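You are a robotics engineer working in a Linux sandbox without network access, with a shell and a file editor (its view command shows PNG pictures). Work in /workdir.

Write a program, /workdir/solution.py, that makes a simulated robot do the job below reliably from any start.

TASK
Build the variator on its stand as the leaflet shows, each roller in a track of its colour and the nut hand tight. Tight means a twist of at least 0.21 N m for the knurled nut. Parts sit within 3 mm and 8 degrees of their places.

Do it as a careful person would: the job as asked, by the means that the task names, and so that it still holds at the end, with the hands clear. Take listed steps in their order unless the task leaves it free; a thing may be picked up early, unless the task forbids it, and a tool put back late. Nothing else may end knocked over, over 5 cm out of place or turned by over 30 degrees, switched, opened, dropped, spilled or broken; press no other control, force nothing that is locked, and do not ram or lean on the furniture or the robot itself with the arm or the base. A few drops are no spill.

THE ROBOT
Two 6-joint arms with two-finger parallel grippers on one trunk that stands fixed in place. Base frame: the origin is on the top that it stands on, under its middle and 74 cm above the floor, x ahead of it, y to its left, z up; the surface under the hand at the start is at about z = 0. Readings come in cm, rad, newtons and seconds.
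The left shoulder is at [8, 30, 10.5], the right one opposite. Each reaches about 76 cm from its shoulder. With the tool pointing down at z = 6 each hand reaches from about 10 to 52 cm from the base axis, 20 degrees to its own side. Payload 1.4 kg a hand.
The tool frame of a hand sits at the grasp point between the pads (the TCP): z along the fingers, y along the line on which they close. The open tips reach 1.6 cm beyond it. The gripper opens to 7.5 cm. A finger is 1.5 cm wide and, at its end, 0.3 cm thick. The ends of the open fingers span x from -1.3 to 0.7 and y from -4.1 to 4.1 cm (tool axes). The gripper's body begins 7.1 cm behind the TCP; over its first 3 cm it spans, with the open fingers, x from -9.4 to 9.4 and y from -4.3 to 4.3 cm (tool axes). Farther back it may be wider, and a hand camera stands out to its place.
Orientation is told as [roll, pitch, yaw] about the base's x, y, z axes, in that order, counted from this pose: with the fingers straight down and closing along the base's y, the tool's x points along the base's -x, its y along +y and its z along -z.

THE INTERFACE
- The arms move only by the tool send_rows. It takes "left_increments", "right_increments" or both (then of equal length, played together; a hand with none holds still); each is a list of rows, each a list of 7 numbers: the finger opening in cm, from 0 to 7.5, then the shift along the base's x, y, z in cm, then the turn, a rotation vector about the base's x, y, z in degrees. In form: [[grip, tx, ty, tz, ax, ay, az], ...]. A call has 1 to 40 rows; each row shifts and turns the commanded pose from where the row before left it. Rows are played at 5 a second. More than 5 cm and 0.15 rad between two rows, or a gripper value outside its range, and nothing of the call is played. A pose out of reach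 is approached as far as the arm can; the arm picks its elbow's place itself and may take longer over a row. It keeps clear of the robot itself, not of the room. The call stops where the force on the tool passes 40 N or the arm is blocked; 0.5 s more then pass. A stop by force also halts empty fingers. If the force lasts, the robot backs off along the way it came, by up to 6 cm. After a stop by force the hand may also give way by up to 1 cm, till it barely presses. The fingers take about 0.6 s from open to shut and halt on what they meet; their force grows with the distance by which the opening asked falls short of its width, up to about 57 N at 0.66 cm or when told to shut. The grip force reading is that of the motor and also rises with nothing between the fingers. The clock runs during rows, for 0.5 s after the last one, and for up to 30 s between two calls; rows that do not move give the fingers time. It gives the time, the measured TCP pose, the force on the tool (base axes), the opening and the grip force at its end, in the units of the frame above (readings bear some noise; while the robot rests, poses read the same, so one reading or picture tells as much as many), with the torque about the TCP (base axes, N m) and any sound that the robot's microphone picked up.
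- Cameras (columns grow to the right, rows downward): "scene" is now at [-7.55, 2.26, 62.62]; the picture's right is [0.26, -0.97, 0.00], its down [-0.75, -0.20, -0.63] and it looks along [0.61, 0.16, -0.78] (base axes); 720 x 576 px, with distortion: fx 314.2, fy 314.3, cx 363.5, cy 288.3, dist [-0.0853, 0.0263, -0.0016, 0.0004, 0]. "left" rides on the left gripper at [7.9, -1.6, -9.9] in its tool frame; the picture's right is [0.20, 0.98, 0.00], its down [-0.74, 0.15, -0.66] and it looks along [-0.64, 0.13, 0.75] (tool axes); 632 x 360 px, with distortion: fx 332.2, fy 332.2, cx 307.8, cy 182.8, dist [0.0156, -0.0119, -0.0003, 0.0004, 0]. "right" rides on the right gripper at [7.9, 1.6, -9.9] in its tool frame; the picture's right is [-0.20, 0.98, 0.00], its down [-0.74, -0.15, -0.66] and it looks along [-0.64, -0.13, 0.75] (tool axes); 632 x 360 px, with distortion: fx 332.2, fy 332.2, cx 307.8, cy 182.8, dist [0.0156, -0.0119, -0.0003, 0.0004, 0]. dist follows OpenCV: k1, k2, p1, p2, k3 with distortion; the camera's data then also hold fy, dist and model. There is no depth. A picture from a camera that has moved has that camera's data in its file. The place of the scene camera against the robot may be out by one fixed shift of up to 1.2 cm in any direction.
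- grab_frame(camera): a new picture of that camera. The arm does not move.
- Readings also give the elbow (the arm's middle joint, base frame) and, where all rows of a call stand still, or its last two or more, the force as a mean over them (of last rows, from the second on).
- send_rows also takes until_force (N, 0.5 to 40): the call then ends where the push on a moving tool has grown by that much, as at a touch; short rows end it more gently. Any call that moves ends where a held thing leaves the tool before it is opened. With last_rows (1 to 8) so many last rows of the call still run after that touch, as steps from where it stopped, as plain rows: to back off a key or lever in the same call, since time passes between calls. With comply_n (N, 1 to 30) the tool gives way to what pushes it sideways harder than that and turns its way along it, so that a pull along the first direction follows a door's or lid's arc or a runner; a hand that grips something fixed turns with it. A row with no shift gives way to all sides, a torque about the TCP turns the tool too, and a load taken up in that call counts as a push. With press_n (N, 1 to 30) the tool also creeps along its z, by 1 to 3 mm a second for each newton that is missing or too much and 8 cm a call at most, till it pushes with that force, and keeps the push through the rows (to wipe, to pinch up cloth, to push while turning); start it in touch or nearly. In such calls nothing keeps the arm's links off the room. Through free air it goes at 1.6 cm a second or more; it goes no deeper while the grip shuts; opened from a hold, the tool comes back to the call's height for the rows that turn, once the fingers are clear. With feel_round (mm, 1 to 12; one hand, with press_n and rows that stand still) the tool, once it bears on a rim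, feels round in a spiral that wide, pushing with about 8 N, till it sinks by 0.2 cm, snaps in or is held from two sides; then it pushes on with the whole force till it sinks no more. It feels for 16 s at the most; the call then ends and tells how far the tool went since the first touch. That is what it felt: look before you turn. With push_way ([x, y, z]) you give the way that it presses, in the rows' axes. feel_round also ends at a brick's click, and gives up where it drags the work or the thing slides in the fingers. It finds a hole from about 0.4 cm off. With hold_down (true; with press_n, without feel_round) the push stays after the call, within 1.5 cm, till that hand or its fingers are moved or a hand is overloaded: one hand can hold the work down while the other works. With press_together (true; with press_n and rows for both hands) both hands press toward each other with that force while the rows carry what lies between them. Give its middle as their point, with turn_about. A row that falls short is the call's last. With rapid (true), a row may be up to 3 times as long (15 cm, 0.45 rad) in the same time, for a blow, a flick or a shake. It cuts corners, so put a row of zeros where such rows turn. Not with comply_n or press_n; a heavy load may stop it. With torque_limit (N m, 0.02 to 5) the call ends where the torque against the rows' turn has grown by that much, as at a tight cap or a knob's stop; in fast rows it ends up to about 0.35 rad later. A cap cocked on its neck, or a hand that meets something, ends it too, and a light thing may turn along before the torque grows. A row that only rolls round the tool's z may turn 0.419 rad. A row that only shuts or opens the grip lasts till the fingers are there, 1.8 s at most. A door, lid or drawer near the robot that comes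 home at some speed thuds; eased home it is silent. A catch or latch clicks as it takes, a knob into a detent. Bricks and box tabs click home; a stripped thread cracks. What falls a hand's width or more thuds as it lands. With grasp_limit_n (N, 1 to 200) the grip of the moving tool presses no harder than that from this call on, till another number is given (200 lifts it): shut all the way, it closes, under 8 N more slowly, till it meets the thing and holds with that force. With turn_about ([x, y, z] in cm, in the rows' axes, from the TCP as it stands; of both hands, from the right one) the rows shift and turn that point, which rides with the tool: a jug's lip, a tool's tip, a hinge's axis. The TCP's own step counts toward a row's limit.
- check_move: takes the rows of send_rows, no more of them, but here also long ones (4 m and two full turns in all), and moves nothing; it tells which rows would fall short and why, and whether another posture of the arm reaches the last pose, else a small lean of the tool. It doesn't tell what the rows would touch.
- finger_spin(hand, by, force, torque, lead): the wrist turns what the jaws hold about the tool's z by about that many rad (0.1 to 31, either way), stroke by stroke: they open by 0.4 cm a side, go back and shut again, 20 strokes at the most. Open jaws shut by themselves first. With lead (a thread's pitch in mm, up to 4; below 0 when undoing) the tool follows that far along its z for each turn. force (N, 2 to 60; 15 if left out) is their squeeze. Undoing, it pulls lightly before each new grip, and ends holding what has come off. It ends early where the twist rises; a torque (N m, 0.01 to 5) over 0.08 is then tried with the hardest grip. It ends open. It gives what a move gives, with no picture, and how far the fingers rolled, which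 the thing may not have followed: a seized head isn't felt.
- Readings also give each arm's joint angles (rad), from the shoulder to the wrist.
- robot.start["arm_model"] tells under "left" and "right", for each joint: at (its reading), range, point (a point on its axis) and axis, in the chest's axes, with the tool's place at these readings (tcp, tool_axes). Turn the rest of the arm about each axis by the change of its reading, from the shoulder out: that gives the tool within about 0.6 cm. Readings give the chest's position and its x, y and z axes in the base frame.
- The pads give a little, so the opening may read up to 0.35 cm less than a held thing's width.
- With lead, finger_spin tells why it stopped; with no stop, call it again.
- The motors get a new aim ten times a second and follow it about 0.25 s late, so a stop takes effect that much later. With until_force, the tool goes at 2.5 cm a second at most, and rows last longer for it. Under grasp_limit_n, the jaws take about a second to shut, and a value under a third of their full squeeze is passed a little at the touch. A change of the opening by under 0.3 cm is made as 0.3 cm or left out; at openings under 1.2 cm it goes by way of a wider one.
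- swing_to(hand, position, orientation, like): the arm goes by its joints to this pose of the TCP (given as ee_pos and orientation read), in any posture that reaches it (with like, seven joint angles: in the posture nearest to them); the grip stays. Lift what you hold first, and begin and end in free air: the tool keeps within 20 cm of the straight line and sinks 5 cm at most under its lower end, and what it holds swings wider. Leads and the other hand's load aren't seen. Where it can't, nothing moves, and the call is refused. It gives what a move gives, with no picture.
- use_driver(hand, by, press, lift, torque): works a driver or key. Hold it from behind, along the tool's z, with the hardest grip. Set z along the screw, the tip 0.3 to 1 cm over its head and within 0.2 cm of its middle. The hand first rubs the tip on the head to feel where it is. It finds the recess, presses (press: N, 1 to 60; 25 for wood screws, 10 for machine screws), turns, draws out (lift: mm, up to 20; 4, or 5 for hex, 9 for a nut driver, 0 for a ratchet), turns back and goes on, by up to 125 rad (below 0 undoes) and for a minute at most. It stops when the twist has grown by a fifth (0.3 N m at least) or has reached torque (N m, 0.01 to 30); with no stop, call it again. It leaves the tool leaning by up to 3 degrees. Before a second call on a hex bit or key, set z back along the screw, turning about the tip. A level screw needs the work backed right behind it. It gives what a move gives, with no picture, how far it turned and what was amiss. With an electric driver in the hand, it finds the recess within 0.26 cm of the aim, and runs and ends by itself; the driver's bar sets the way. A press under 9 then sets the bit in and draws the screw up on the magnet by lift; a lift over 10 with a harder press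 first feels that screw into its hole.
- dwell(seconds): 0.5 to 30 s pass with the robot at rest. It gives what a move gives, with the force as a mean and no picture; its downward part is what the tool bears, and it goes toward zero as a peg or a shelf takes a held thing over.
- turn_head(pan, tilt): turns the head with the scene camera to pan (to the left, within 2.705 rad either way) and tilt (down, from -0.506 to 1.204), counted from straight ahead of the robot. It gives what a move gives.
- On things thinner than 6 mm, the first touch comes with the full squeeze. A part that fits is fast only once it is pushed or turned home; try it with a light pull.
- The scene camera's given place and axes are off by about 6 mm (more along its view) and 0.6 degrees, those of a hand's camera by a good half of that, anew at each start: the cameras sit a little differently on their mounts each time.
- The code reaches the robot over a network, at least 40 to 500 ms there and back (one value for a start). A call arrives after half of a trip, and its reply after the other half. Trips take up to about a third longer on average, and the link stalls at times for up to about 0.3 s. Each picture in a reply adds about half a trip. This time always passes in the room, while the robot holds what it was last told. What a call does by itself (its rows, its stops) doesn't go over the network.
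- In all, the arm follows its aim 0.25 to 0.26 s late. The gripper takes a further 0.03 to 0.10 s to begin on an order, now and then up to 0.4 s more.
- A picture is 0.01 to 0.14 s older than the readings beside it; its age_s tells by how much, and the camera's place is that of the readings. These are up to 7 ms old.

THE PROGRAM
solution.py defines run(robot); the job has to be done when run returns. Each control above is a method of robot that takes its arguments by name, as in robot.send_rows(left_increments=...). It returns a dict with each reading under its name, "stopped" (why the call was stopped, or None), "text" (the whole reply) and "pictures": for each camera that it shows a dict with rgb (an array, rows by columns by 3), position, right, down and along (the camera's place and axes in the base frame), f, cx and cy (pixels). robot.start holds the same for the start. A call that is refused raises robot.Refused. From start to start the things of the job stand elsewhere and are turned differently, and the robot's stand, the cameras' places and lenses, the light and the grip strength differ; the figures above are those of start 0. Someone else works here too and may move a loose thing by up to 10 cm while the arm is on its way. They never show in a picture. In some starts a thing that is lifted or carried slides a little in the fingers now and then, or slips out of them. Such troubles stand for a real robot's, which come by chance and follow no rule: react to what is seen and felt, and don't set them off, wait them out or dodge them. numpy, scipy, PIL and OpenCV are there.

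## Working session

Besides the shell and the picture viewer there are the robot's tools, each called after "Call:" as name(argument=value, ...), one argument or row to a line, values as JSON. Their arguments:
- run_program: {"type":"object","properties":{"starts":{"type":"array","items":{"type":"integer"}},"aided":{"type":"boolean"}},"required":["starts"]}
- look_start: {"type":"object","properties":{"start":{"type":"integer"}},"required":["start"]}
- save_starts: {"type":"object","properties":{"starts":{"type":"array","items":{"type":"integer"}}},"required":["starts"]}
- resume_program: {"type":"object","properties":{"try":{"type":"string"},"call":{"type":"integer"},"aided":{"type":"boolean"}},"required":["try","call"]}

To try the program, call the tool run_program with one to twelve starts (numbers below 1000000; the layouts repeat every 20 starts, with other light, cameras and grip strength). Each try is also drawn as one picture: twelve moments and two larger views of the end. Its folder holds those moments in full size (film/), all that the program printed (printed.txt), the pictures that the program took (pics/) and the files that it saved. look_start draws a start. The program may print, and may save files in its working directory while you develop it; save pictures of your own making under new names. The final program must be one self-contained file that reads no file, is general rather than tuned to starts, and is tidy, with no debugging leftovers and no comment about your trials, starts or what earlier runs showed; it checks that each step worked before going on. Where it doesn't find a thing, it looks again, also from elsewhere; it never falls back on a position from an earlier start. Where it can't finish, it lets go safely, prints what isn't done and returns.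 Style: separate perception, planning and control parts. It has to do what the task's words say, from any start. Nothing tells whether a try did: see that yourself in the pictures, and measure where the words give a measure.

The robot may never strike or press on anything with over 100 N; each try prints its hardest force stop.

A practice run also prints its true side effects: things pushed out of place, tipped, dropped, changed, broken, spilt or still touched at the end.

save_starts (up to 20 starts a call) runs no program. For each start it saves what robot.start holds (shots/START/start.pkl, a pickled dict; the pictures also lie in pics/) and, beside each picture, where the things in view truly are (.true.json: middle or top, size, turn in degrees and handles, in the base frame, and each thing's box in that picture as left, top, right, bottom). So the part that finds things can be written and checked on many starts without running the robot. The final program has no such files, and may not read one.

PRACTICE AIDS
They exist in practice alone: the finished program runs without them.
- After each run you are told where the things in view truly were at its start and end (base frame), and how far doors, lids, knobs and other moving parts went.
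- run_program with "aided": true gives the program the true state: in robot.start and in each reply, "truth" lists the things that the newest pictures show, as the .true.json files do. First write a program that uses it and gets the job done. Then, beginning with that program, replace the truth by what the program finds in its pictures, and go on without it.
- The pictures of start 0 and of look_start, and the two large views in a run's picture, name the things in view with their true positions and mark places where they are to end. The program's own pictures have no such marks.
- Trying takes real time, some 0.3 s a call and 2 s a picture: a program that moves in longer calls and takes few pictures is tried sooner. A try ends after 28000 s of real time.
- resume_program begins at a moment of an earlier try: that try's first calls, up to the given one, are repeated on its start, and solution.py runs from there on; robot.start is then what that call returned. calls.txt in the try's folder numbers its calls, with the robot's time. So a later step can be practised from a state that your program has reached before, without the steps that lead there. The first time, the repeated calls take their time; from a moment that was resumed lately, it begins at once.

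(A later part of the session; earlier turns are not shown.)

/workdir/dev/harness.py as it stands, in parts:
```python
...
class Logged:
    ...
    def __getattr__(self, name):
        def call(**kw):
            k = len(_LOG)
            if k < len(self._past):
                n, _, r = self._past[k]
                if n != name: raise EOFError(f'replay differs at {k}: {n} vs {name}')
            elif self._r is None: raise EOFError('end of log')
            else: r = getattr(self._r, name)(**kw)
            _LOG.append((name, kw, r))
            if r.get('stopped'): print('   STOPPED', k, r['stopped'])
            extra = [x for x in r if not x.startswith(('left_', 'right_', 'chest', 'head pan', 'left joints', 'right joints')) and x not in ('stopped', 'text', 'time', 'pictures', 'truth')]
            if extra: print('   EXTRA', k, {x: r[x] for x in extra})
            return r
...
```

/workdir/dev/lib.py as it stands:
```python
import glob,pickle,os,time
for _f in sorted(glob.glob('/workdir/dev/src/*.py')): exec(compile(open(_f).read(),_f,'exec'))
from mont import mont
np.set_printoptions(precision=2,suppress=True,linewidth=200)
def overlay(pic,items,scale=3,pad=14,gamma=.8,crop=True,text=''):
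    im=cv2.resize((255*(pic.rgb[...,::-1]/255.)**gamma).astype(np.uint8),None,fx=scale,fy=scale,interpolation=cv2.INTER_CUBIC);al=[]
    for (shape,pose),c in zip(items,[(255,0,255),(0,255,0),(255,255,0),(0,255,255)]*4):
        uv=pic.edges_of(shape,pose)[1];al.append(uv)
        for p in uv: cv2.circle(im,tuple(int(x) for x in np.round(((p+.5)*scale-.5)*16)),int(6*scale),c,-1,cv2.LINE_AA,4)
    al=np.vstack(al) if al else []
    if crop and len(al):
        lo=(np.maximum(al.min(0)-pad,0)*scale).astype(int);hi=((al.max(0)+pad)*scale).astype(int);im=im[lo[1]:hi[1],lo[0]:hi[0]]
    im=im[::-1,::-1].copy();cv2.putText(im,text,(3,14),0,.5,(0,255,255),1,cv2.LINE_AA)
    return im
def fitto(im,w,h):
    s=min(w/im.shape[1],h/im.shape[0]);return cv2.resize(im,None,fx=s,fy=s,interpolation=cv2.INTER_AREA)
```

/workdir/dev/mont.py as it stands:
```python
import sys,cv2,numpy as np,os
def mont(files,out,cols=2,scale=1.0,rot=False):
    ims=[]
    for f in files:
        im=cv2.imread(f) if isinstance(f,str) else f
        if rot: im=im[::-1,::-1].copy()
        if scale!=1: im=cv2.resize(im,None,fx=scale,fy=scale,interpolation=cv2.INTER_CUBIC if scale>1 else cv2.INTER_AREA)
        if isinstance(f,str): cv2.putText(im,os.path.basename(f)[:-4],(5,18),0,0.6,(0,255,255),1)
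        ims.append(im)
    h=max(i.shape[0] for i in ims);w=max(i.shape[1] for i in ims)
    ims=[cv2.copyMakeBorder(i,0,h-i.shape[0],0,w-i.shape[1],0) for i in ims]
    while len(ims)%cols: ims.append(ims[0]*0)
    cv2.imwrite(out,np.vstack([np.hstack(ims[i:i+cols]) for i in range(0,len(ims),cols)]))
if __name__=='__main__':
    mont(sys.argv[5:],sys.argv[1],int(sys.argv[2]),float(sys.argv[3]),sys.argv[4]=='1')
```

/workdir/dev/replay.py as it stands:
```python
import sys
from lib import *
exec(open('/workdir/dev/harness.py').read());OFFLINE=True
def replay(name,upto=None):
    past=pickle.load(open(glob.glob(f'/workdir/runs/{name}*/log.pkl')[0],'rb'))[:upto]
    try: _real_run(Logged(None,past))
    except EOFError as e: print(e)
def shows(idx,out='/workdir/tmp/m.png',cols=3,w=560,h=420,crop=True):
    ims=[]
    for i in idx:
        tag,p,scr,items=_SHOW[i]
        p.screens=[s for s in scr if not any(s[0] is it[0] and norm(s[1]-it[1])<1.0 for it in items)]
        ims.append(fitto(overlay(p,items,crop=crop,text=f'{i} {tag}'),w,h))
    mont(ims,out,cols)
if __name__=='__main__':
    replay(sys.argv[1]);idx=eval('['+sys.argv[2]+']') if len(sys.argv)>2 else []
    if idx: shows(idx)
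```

```bash
cd /workdir; wc -l dev/src/*.py; grep -v EXTRA runs/006_start13/printed.txt | cut -c1-170 | head -230
```

```text
   85 dev/src/a_geometry.py
  243 dev/src/b_shapes.py
  161 dev/src/c_fitting.py
   64 dev/src/d_sighting.py
   20 dev/src/e_survey.py
   93 dev/src/f_armmodel.py
  149 dev/src/g_planning.py
  101 dev/src/h_arm.py
  243 dev/src/i_job.py
 1159 total
[6] stand right 0.61 [ 0.   -1.04 -0.17 -0.03  0.03  0.  ] #0
[8] stand right 0.59 [-0.11 -0.19  0.06 -0.01  0.01 -0.  ] #1
[10] stand right 0.58 [ 0.04 -0.16 -0.02 -0.    0.    0.  ] #2
[12] stand right 0.58 [ 0.02  0.05 -0.05 -0.   -0.    0.  ] #3
[14] stand right 0.57 [ 0.07  0.02  0.06  0.    0.   -0.  ] #4
[16] stand right 0.62 [ 0.   -0.01  0.    0.01  0.   -0.  ] #5
[18] stand right 0.59 [-0.04  0.04  0.02  0.    0.    0.  ] #6
[18] calibrated 1.24 [ 0.31 -0.33  0.03 -2.66  0.22  2.04 -0.    0.25 -0.01  0.65  0.56  0.  ] [-0.99 -0.38 -0.07] [-0.37 -0.44] [0.02 0.03 0.02 0.02 0.06 0.03]
[21] stand left 0.59 [-0.24  0.03  0.24 -0.    0.03  0.  ] #7
[23] stand left 0.6 [-0.1  -0.08  0.   -0.02 -0.   -0.  ] #8
[25] stand left 0.57 [-0.02 -0.05  0.02  0.   -0.   -0.  ] #9
[27] stand left 0.58 [ 0.12  0.06 -0.08  0.    0.01 -0.  ] #10
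[29] stand left 0.59 [ 0.02  0.04 -0.11 -0.   -0.01 -0.  ] #11
[31] stand left 0.63 [ 0.05  0.11 -0.    0.    0.    0.  ] #12
[33] stand left 0.58 [ 0.06  0.01  0.03 -0.    0.   -0.  ] #13
[33] calibrated 1.11 [ 0.14  0.1   0.6  -1.71  1.    2.68  0.    0.1   0.03  0.66  0.53 -0.  ] [-0.42  0.23  0.08] [ 0.51 -0.75] [0.04 0.04 0.02 0.04 0.05 0.02]
[35] examine bush 0.54 [23.5 16.9  3.1] [23.22 17.27  0.47] 0.98 #14
[35] plan bush left 0.69 lean 15.0 [[ 0.61 -0.22  2.34  0.8   1.56  0.05]
 [ 0.92  0.46  1.46  0.97  1.51 -0.16]]
[37]   again 0.61 [ 0.06  0.05  0.1   0.12  0.3  -0.  ] #15
[39]   at grip [-0.02 -0.03  0.05  0.15  0.28 -0.24]
[40]   shut 2.3 58.4 [ 0.01 -0.03 -0.03  0.25  0.22 -0.44]
[41]   lifted 2.3 None
[43]   held 0.57 [ 0.01  0.   -0.19  0.41 -0.34 -0.21]
[43]   resight 0.58 [-0.03 -0.11  0.   -0.16 -0.15 -0.  ]
[43]   off [-0.25  0.17  7.15 -0.28  0.54  0.2 ] #16
[46]   held 0.6 [-0.03  0.01  0.05  0.1   0.09 -0.05]
[46]   resight 0.59 [ 0.01 -0.   -0.01 -0.09  0.01 -0.01]
[46]   off [-0.05 -0.07  6.53  0.06  0.29 -0.02] #17
[50]   settled [-0.08 -0.01  6.48  0.24  0.18 -0.05]
[51]   engaged [-0.02 -0.01  5.33 -0.09 -0.05  0.08] [1.1, -0.6, 0.1]
[52]   down [ 0.12 -0.12  2.24 -1.89 -1.77  0.12] [0.2, -0.2, 12.0] 
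[56] placed bush 0.4 [ 0.05 -0.05 -0.06  0.46  0.19  0.  ] #18
[58] examine pulley 0.71 [42.5 17.1  4.1] [42.17 17.67  1.33] 0.57 #19
[58] plan pulley left 0.82 lean 22.0 [[ 0.35  0.28  1.8   0.71  1.69  0.31]
 [ 0.9   0.35  1.63  0.8   1.41 -0.37]]
[60]   again 0.68 [-0.02 -0.02  0.03  0.19  0.06  0.03] #20
[64]   at grip [-0.04 -0.07  0.04 -0.09  0.05 -0.03]
[65]   shut 3.35 58.1 [-0.02 -0.08 -0.06  0.23 -0.13 -0.02]
[66]   lifted 3.35 None
[68]   held 0.6 [-0.04  0.    0.01  0.05 -0.11  0.02]
[68]   resight 0.32 [-0.06 -0.03  0.05 -0.01 -0.01  0.  ]
[68]   off [-0.12  0.35  6.69  0.52  0.6   0.01] #21
[74]   held 0.61 [ 0.    0.    0.   -0.04 -0.   -0.02]
[74]   resight 0.42 [ 0.14  0.05 -0.02 -0.04 -0.   -0.  ]
[74]   off [-0.28  0.03  4.36  0.11  0.09 -0.16] #22
[78]   settled [ 0.1  -0.02  4.24 -0.17 -0.03 -0.03]
[79]   engaged [-0.03  0.02  3.19 -0.18 -0.03 -0.08] [2.2, -1.5, -2.5]
[80]   down [-0.07 -0.01 -0.09 -0.   -0.03 -0.06] [0.5, -0.2, 0.8] 
[84] placed pulley 0.69 [-0.07  0.06 -0.09  0.08  0.1  -0.13] #23
[87] examine red roller 0.64 [ 45.9 -19.4   2.1] [ 45.7  -18.94   1.78] 0.29 #24
[87] plan red roller right 1.5 lean 15.0 [[ 0.27  0.53  1.49  0.91  1.62  0.2 ]
 [ 0.85  0.41  1.53  1.01  1.43 -0.53]]
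[89]   again 0.69 [-0.01 -0.02  0.06 -1.    0.   -1.73] #25
[91]   at grip [-0.01 -0.06  0.04 -0.    0.1  -0.35]
[92]   shut 1.36 57.8 [-0.03 -0.07  0.01 -0.11  0.38 -0.67]
[93]   lifted 1.36 None
[95]   held 0.3 [-0.02  0.   -0.01 -0.19  0.04 -0.43]
[95]   resight 0.68 [-0.    0.15 -0.04  0.18  0.03  0.7 ]
[95]   off [-0.02 -0.2   2.19 -0.12  0.13 -0.27] #26
[101]   held 0.32 [-0.63  0.03  0.86  0.02  0.05  0.71]
[101]   resight 0.68 [ 0.09 -0.05  0.04  0.03 -0.03 -0.1 ]
[101]   off [ 0.08  0.76  0.66 -0.    0.17 -1.06] #27
[105]   settled [ 0.08 -0.    1.66  0.13 -0.23 -0.06]
[106]   engaged [ 0.22  0.2   0.86  0.65 -0.59 -0.12] [0.9, 0.4, 0.8]
[110]   held 0.31 [-0.06  0.01 -0.02 -0.1  -0.03 -0.1 ]
[110]   resight 0.69 [ 0.03 -0.08 -0.06 -0.1   0.05 -0.08]
[110]   off [0.01 0.14 1.63 0.18 0.07 0.3 ] #28
[114]   settled [ 0.04  0.13  1.57  0.53 -0.42  0.1 ]
[115]   engaged [ 0.07  0.17  1.06  0.48 -0.41  0.1 ] [-0.1, 1.4, 4.7]
[121]   held 0.34 [ 0.01  0.01  0.01 -0.07 -0.01  0.02]
[121]   resight 0.68 [ 0.07 -0.12  0.03 -0.16 -0.13 -0.02]
[121]   off [-0.01  0.14  1.63  0.54  0.22 -0.27] #29
[125]   settled [-0.01  0.07  1.59  0.22 -0.09 -0.11]
[126]   engaged [ 0.08  0.16  1.05  0.67 -0.45  0.18] [0.5, 2.9, 5.2]
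[132]   held 0.35 [-0.01 -0.02 -0.01  0.2   0.06  0.12]
[132]   resight 0.68 [-0.05 -0.08 -0.02 -0.2  -0.03 -0.09]
[132]   off [ 0.1   0.14  1.61  0.13 -0.14  0.01] #30
[136]   settled [ 0.06  0.06  1.6   0.14 -0.19  0.04]
[137]   engaged [ 0.08  0.15  1.04  0.49 -0.53  0.1 ] [1.7, 3.0, 5.4]
[138]   down [ 0.2   0.33  0.88  1.25 -1.15  0.1 ] [0.6, 3.6, 7.3] 
[142] placed red roller 0.49 [-0.41 -0.32 -0.03 -0.63 -3.18 -0.07] #31
[144] examine red roller 0.7 [ 45.9 -26.4   2.1] [ 45.8  -26.12   1.77] 1.83 #32
[144] plan red roller right 1.51 lean 15.0 [[0.08 0.48 1.57 0.88 1.54 0.03]
 [0.86 0.23 1.78 0.96 1.7  0.49]]
[146]   again 0.71 [ 0.02  0.    0.02 -2.12 -0.01 -1.46] #33
[149]   at grip [ 0.07  0.08  0.11 -0.06 -0.11 -0.12]
[150]   shut 1.36 57.7 [ 0.07  0.08  0.01 -0.34 -0.18  0.03]
[151]   lifted 1.36 None
[153]   held 0.49 [-0.06 -0.01 -0.03 -0.13 -0.    0.07]
[153]   resight 0.62 [-0.07  0.21  0.03  0.35 -0.01  0.36]
[153]   off [ 0.02 -0.13  2.44  0.34 -0.3  -0.66] #34
[159]   held 0.48 [-0.    0.01 -0.03 -0.23 -0.01 -0.25]
[159]   resight 0.62 [ 0.09 -0.06  0.01  0.14  0.03 -0.16]
[159]   off [-0.08  0.02  1.74 -0.08  0.24  0.25] #35
[161]   settled [-0.02 -0.    1.59  0.05  0.07  0.04]
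[162]   engaged [-0.05  0.1   0.53  0.   -0.06 -0.05] [1.5, 0.5, 0.0]
[163]   down [-0.09  0.06  0.18 -0.   -0.06  0.06] [1.0, 0.9, 6.0] 
[167] placed red roller 0.67 [-0.35  0.04  0.33 -1.45 -0.48 -1.02] #36
[169] examine red roller 0.6 [ 45.9 -33.4   2.1] [ 45.18 -33.09   2.58] 3.33 #37
[169] plan red roller right 2.11 lean 8.0 [[-0.05  0.57  1.4   1.08  1.62 -0.05]
 [ 0.69  0.41  1.54  1.22  1.7   1.38]]
[171]   again 0.52 [-0.15  0.19  0.07 -0.24  0.   -1.56] #38
[173]   at grip [-0.08  0.03 -0.14  0.2   0.03  0.02]
[174]   shut 1.36 58.2 [-0.04 -0.   -0.17 -0.2  -0.08  0.03]
[175]   lifted 1.36 None
[177]   held 0.38 [-0.57 -0.01  0.66  0.15  0.01  0.04]
[177]   resight 0.66 [-0.18 -0.06 -0.06 -0.08  0.04  0.02]
[177]   off [ 0.72 -0.31  1.82  0.07 -0.02 -0.21] #39
[180]   held 0.32 [-0.03 -0.    0.02  0.06  0.   -0.03]
[180]   resight 0.67 [-0.06  0.07  0.01  0.07  0.13  0.08]
[180]   off [ 0.03 -0.08  1.54  0.08 -0.25  0.16] #40
[184]   settled [ 0.05  0.04  1.51  0.02 -0.04  0.27]
[185]   engaged [-0.11  0.02  0.37 -0.14  0.2  -0.22] [-1.0, 0.2, 0.8]
[186]   down [-0.07 -0.01  0.33 -0.05  0.05 -0.2 ] [2.9, 0.7, 7.3] 
[190] placed red roller 0.69 [ 0.35 -0.29  0.01 -1.2   1.08 -1.73] #41
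[192] examine blue roller 0.72 [ 38.9 -19.4   2.1] [ 38.79 -18.96   1.66] 3.44 #42
[192] plan blue roller right 1.43 lean 15.0 [[0.29 0.28 1.86 0.79 1.57 0.23]
 [0.79 0.41 1.54 1.   1.67 0.42]]
[194]   again 0.72 [ 0.01 -0.17  0.06 -2.74 -0.04 -0.86] #43
[196]   at grip [ 0.02  0.05  0.22  0.25 -0.05 -0.01]
[197]   shut 1.36 58.0 [-0.    0.07  0.1  -0.01 -0.29  0.03]
[198]   lifted 1.36 None
[200]   held 0.28 [ 0.01 -0.01 -0.01 -0.06  0.02 -0.4 ]
[200]   resight 0.6 [ 0.1   0.08  0.03 -0.03 -0.1  -0.04]
[200]   off [-0.17 -0.09  2.2  -0.12  0.3   0.15] #44
[206]   held 0.38 [-0.04  0.    0.05  0.32 -0.07  0.4 ]
[206]   resight 0.61 [ 0.05 -0.06 -0.01 -0.02 -0.07 -0.13]
[206]   off [-0.02  0.2   1.5   0.07  0.05 -0.08] #45
[210]   settled [ 0.06 -0.02  1.47 -0.14  0.17 -0.33]
[211]   engaged [ 0.07 -0.01  0.47  0.07 -0.12  0.09] [0.7, -0.2, 0.8]
[212]   down [ 0.09  0.03  0.1   0.28 -0.34  0.12] [1.6, 1.8, 5.3] 
[216] placed blue roller 0.59 [ 0.32  0.1   0.02 -2.5  -0.85  0.5 ] #46
[218] examine blue roller 0.74 [ 38.9 -26.4   2.1] [ 38.76 -26.06   1.75] 1.52 #47
[218] plan blue roller right 1.55 lean 15.0 [[ 0.1   0.23  1.92  0.78  1.55  0.05]
 [ 0.77  0.23  1.78  0.96  1.41 -0.62]]
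[220]   again 0.72 [ 0.08 -0.11  0.02 -1.93 -0.   -1.86] #48
[224]   at grip [-0.03 -0.08  0.05 -0.17 -0.07 -0.67]
[225]   shut 1.36 57.5 [ 0.06 -0.07  0.01 -0.22 -0.41 -0.58]
[226]   lifted 1.36 None
[228]   held 0.48 [-0.03 -0.03  0.04 -0.1   0.01 -0.1 ]
[228]   resight 0.61 [-0.08  0.17 -0.02  0.11  0.06  0.15]
[228]   off [-0.03 -0.    2.41  0.29  0.06  0.21] #49
[230]   held 0.52 [-0.02 -0.01 -0.02 -0.09  0.01 -0.19]
[230]   resight 0.61 [ 0.03 -0.05 -0.01 -0.21 -0.01  0.08]
[230]   off [ 0.03  0.04  1.55  0.18 -0.02  0.31] #50
[234]   settled [-0.07  0.05  1.53  0.23 -0.23  0.23]
[235]   engaged [-0.01  0.05  0.46 -0.04 -0.08  0.25] [1.0, 0.7, -0.1]
[236]   down [ 0.02  0.05  0.12 -0.01 -0.3   0.19] [1.6, 1.0, 6.5] 
[240] placed blue roller 0.59 [-0.03 -0.05  0.34 -0.06 -0.26 -3.47] #51
[242] examine blue roller 0.56 [ 38.9 -33.4   2.1] [ 38.95 -33.32   1.59] 5.56 #52
[242] plan blue roller right 2.19 lean 8.0 [[-0.04  0.35  1.78  0.93  1.66 -0.06]
 [ 0.95  0.4   1.55  1.22  1.42 -1.51]]
[244]   again 0.62 [ 0.04  0.06  0.03 -0.49  0.   -2.07] #53
[246]   at grip [ 0.11 -0.06  0.05 -0.09 -0.24 -0.15]
[247]   shut 1.36 58.2 [ 0.08 -0.09  0.05 -0.21 -0.23 -0.17]
[248]   lifted 1.36 None
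[250]   held 0.39 [ 0.   -0.04 -0.1  -0.24  0.06 -0.52]
[250]   resight 0.6 [-0.08 -0.01  0.01  0.08  0.09 -0.54]
[250]   off [ 0.13 -0.01  2.36 -0.17  0.03  1.26] #54
[255]   held 0.3 [ 0.03 -0.01  0.02  0.06 -0.03 -0.02]
[255]   resight 0.59 [-0.04  0.05  0.02  0.04  0.07  0.15]
[255]   off [ 0.06 -0.01  1.53  0.03 -0.14 -0.  ] #55
[256]   settled [ 0.   -0.01  1.57 -0.04 -0.14 -0.48]
[257]   engaged [0.01 0.04 0.54 0.1  0.2  0.47] [-0.4, 0.3, 0.6]
[258]   down [-0.05  0.06  0.13  0.28 -0.02  0.42] [0.5, 0.3, 5.4] 
[262] placed blue roller 0.7 [-0.27  0.2   0.06  2.34 -2.06  0.04] #56
[265] examine ramp plate 0.69 [32.2 33.4  2.4] [31.58 33.93  1.07] 0.95 #57
[265] plan ramp plate left 0.76 lean 15.0 [[-0.14 -0.06  2.2   0.77  1.56 -0.06]
 [ 0.92  0.45  1.39  1.07  1.45 -0.36]]
[267]   again 0.67 [ 0.02  0.08 -0.05 -0.03 -0.02  0.15] #58
[271]   at grip [-0.05 -0.03  0.04  0.01 -0.04 -0.27]
[272]   shut 2.65 58.4 [-0.06 -0.05 -0.03 -0.11 -0.05 -0.01]
[273]   lifted 2.65 None
[275]   held 0.65 [-0.03 -0.04 -0.02  0.22 -0.16  0.32]
[275]   resight 0.6 [ 0.04 -0.27  0.04 -0.11  0.09 -0.85]
[275]   off [-0.15  0.34  2.94  0.21  0.22  0.29] #59
[277]   held 0.64 [ 0.01 -0.   -0.01 -0.01  0.08 -0.04]
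[277]   resight 0.6 [ 0.01  0.    0.01 -0.07  0.03 -0.09]
[277]   off [-0.08  0.01  2.44  0.12  0.01  0.18] #60
[281]   settled [-0.02  0.01  2.28  0.14  0.06 -0.12]
[282]   engaged [-0.08  0.01  1.45 -0.22 -0.15 -0.1 ] [0.4, -0.7, -1.5]
[283]   down [ 0.02  0.15  0.43 -0.57 -0.81  0.16] [-2.2, 0.7, 2.2] 
[287] placed ramp plate 0.67 [ 0.04  0.29  0.4   4.77 -2.96  0.56] #61
[290] examine slide piece 0.61 [ 25.  -30.5   1.9] [ 24.67 -30.22   0.94] 0.68 #62
[290] plan slide piece right 1.51 lean 8.0 [[ 0.04 -0.21  2.37  0.92  1.47 -0.68]
 [ 0.68  0.4   1.45  1.16  1.63  0.86]]
[292]   again 0.58 [ 0.   -0.01  0.09  0.06 -0.37 -0.98] #63
[294]   at grip [ 0.09 -0.    0.09  0.19 -0.23  0.1 ]
[295]   shut 1.76 57.5 [ 0.05  0.01  0.04  0.19 -0.23  0.1 ]
[296]   lifted 1.76 None
[298]   held 0.55 [0.04 0.01 0.05 0.05 2.29 0.14]
[298]   resight 0.6 [ 0.04 -0.09 -0.04 -0.16 -0.03  0.73]
[298]   off [ 0.07 -0.02  2.36  0.85  2.22 -0.43] #64
[304]   held 0.48 [-0.01  0.    0.02 -0.04  0.    0.16]
[304]   resight 0.61 [ 0.09 -0.06 -0.02  0.04  0.01 -0.1 ]
[304]   off [-0.14 -0.01  1.63 -0.07  0.4  -0.29] #65
[308]   settled [-0.07  0.06  1.56 -0.02 -0.03  0.23]
[309]   engaged [-0.07 -0.04  0.51 -0.1   0.1  -0.24] [0.7, 0.1, 0.2]
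[310]   down [-0.02 -0.03 -0.27 -0.01 -0.03 -0.22] [-0.3, 1.2, 2.7] 
[314] placed slide piece 0.61 [-0.2   0.01  0.03 -0.73  0.78 -1.12] #66
[316] examine slide piece 0.6 [ 26.3 -19.1   1.9] [ 26.07 -18.63   0.73] 3.06 #67
[316] plan slide piece left 1.23 lean 22.0 [[ 1.19  0.93  0.83  1.05  1.66  0.16]
 [ 0.91  0.23  1.67  0.93  1.5  -0.38]]
[319]   again 0.6 [-0.1  -0.23  0.2  -1.08  1.18 -1.47] #68
[321]   at grip [-0.01 -0.06  0.23 -0.25 -0.11  0.22]
[322]   shut 1.79 57.8 [-0.04 -0.03  0.12 -0.5  -0.13  0.18]
[323]   lifted 1.79 None
[325]   held 0.6 [ 0.02 -0.01 -0.08  0.39  0.43 -0.43]
[325]   resight 0.62 [-0.15  0.29  0.16  0.08  0.19 -0.68]
[325]   off [-0.07 -0.22  2.09  0.41  0.49  0.88] #69
[329]   held 0.59 [ 0.01 -0.01 -0.03  0.23 -0.24 -0.18]
[329]   resight 0.63 [-0.1   0.02  0.    0.06  0.09  0.04]
[329]   off [ 0.06 -0.02  1.66 -0.38  0.15 -0.02] #70
[333]   settled [ 0.25 -0.17  1.74 -0.48 -0.37 -0.1 ]
[334]   engaged [-0.17  0.13  0.53 -0.03  0.18 -0.19] [1.1, -1.0, 2.4]
[335]   down [-0.14  0.14  0.45 -0.61 -0.35 -0.07] [0.4, -0.4, 5.2] 
[339] placed slide piece 0.3 [-0.57  0.14  0.27 -1.92  0.79  3.93] #71
[342] examine slide piece 0.64 [ 31.  -14.8   1.9] [ 30.56 -14.44   1.03] 1.1 #72
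[342] plan slide piece right 1.36 lean 8.0 [[ 0.51  0.18  1.98  0.95  1.69  1.  ]
 [ 0.81  0.17  1.76  1.03  1.53 -0.05]]
[344]   again 0.64 [ 0.03 -0.02 -0.05 -0.43  0.08 -0.22] #73
[346]   at grip [-0.01  0.09  0.07  0.05 -0.15  0.07]
[347]   shut 1.76 57.8 [ 0.02  0.02  0.01  0.14 -0.21  0.08]
[348]   lifted 1.76 None
[350]   held 0.53 [0.   0.   0.08 0.07 1.43 0.18]
[350]   resight 0.62 [ 0.07 -0.27 -0.09  0.21  0.15  0.36]
[350]   off [-0.01  0.27  2.2  -1.26  1.13 -0.65] #74
[353]   held 0.55 [ 0.03  0.01 -0.01  0.    0.76  0.08]
[353]   resight 0.62 [ 0.08 -0.07 -0.04  0.18  0.09 -0.18]
```

View /workdir/runs/006_start13/film.png

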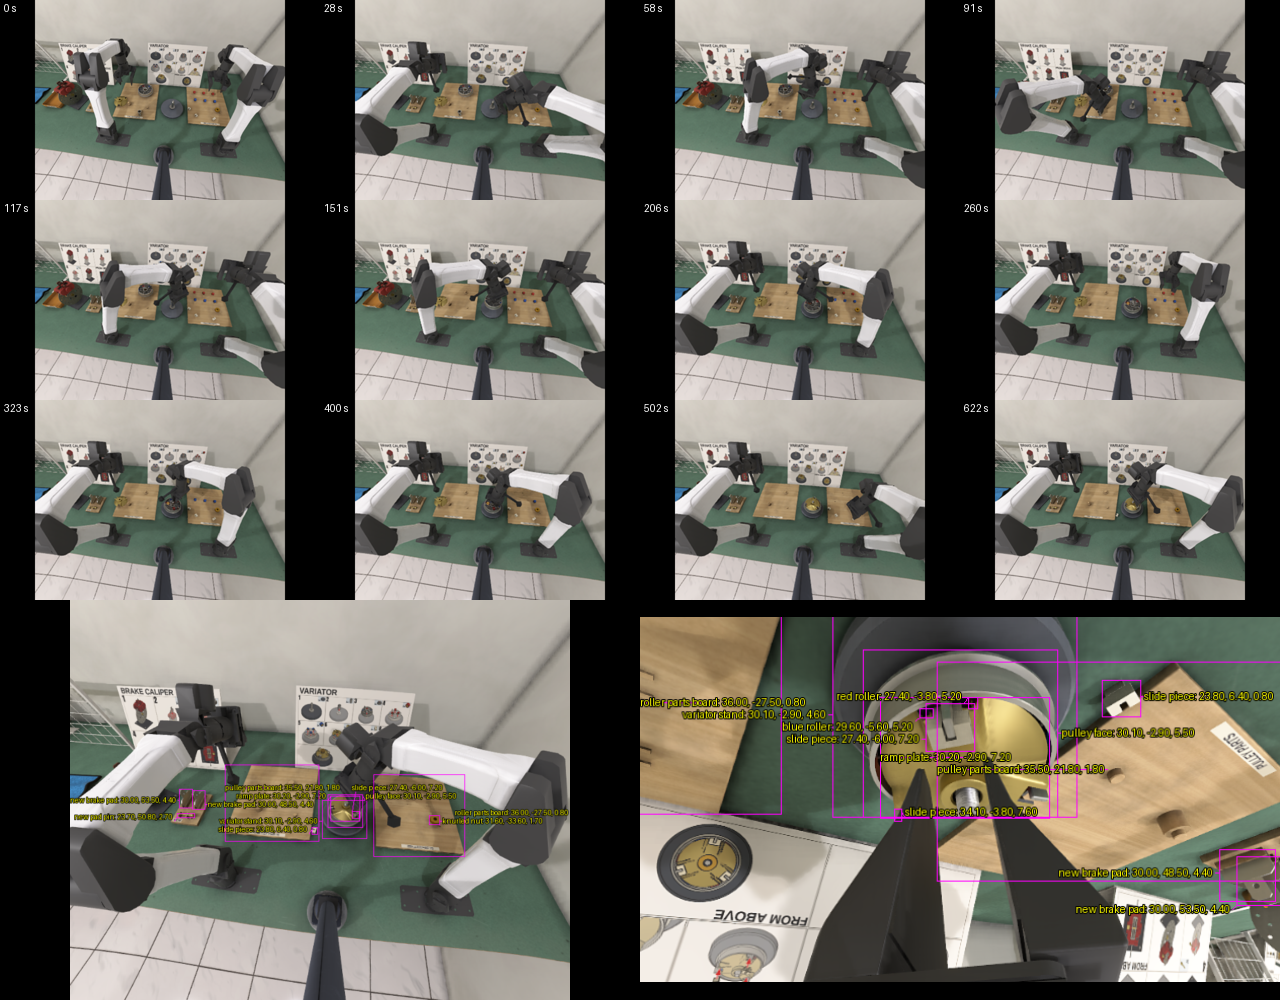

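```bash
cd /workdir/dev && python replay.py 006 "25,26,27,31,35,37,39,41,44,46,54,56" > /dev/null
```

```text
Traceback (most recent call last):
  File "/workdir/dev/replay.py", line 16, in <module>
    replay(sys.argv[1]);idx=eval('['+sys.argv[2]+']') if len(sys.argv)>2 else []
    ~~~~~~^^^^^^^^^^^^^
  File "/workdir/dev/replay.py", line 6, in replay
    try: _real_run(Logged(None,past))
         ~~~~~~~~~^^^^^^^^^^^^^^^^^^^
  File "/workdir/dev/src/i_job.py", line 241, in run
    Job(robot).run()
    ~~~~~~~~~~~~~~^^
  File "/workdir/dev/src/i_job.py", line 219, in run
    self.calibrate(self.arms[side])
    ~~~~~~~~~~~~~~^^^^^^^^^^^^^^^^^
  File "/workdir/dev/src/i_job.py", line 87, in calibrate
    note('stand', arm.side, fit.score, step_between(stand, fit.pose), show=(picture, [(STAND, fit.pose)]))  # DEBUG
    ^^^^
NameError: name 'note' is not defined. Did you mean: 'None'?
```

View /workdir/tmp/m.png

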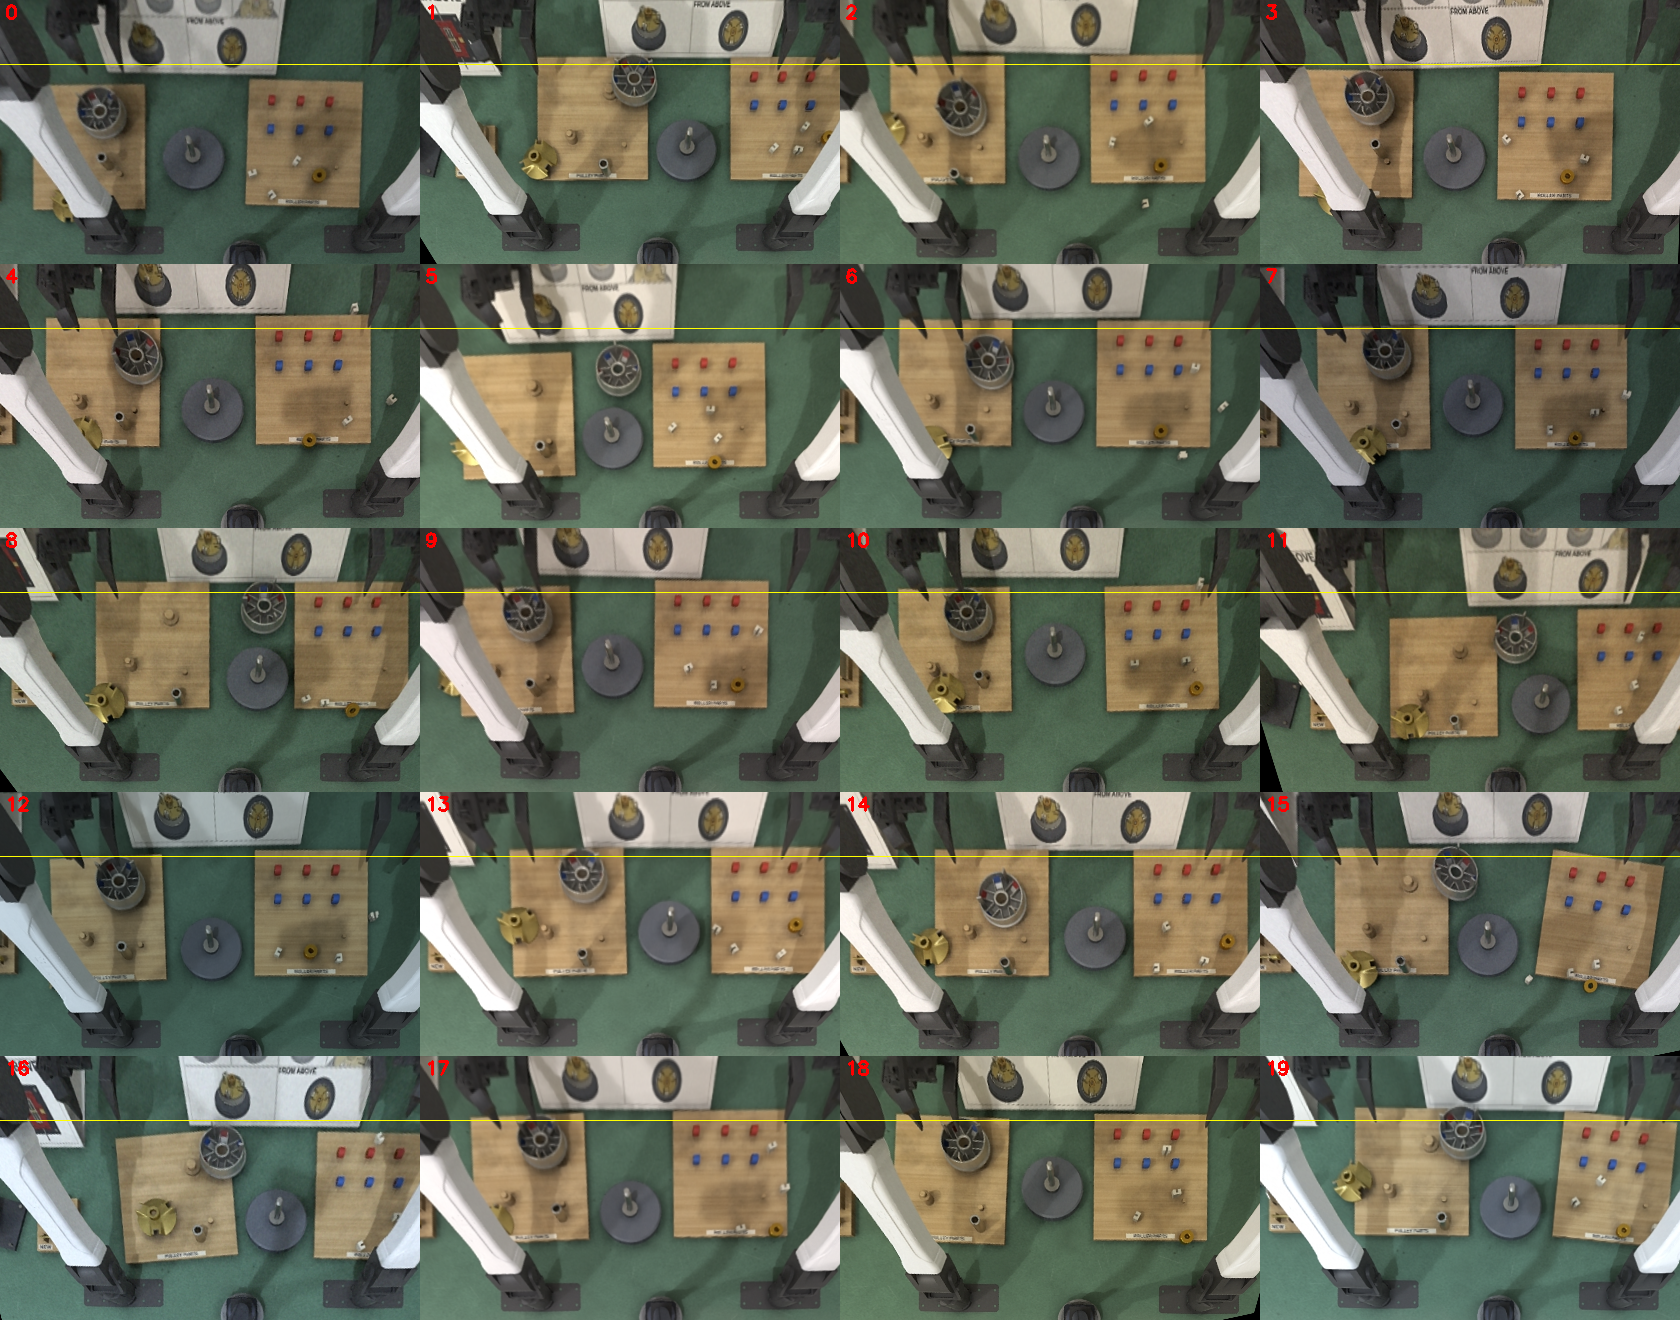

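```bash
cd /workdir/dev && sed -i 's/^from lib import \*/exec(open("\/workdir\/dev\/lib.py").read())/' replay.py && sed -i "s/'pictures', 'truth')\]/'pictures', 'truth') and r[x]]/" harness.py && rm ../tmp/m.png && time python replay.py 006 "25,26,27,31,35,37,39,41,44,46,54,56" | tail -2
```

```text
[359]   down [ 0.05  0.1  -0.11  0.23 -0.27 -0.08] [0.7, 0.7, 4.8] 
[363] placed slide piece 0.6 [-0.04 -0.01  0.09 -0.25 -1.43 -0.62] #76
real	0m44.296s
user	0m43.784s
sys	0m0.888s
```

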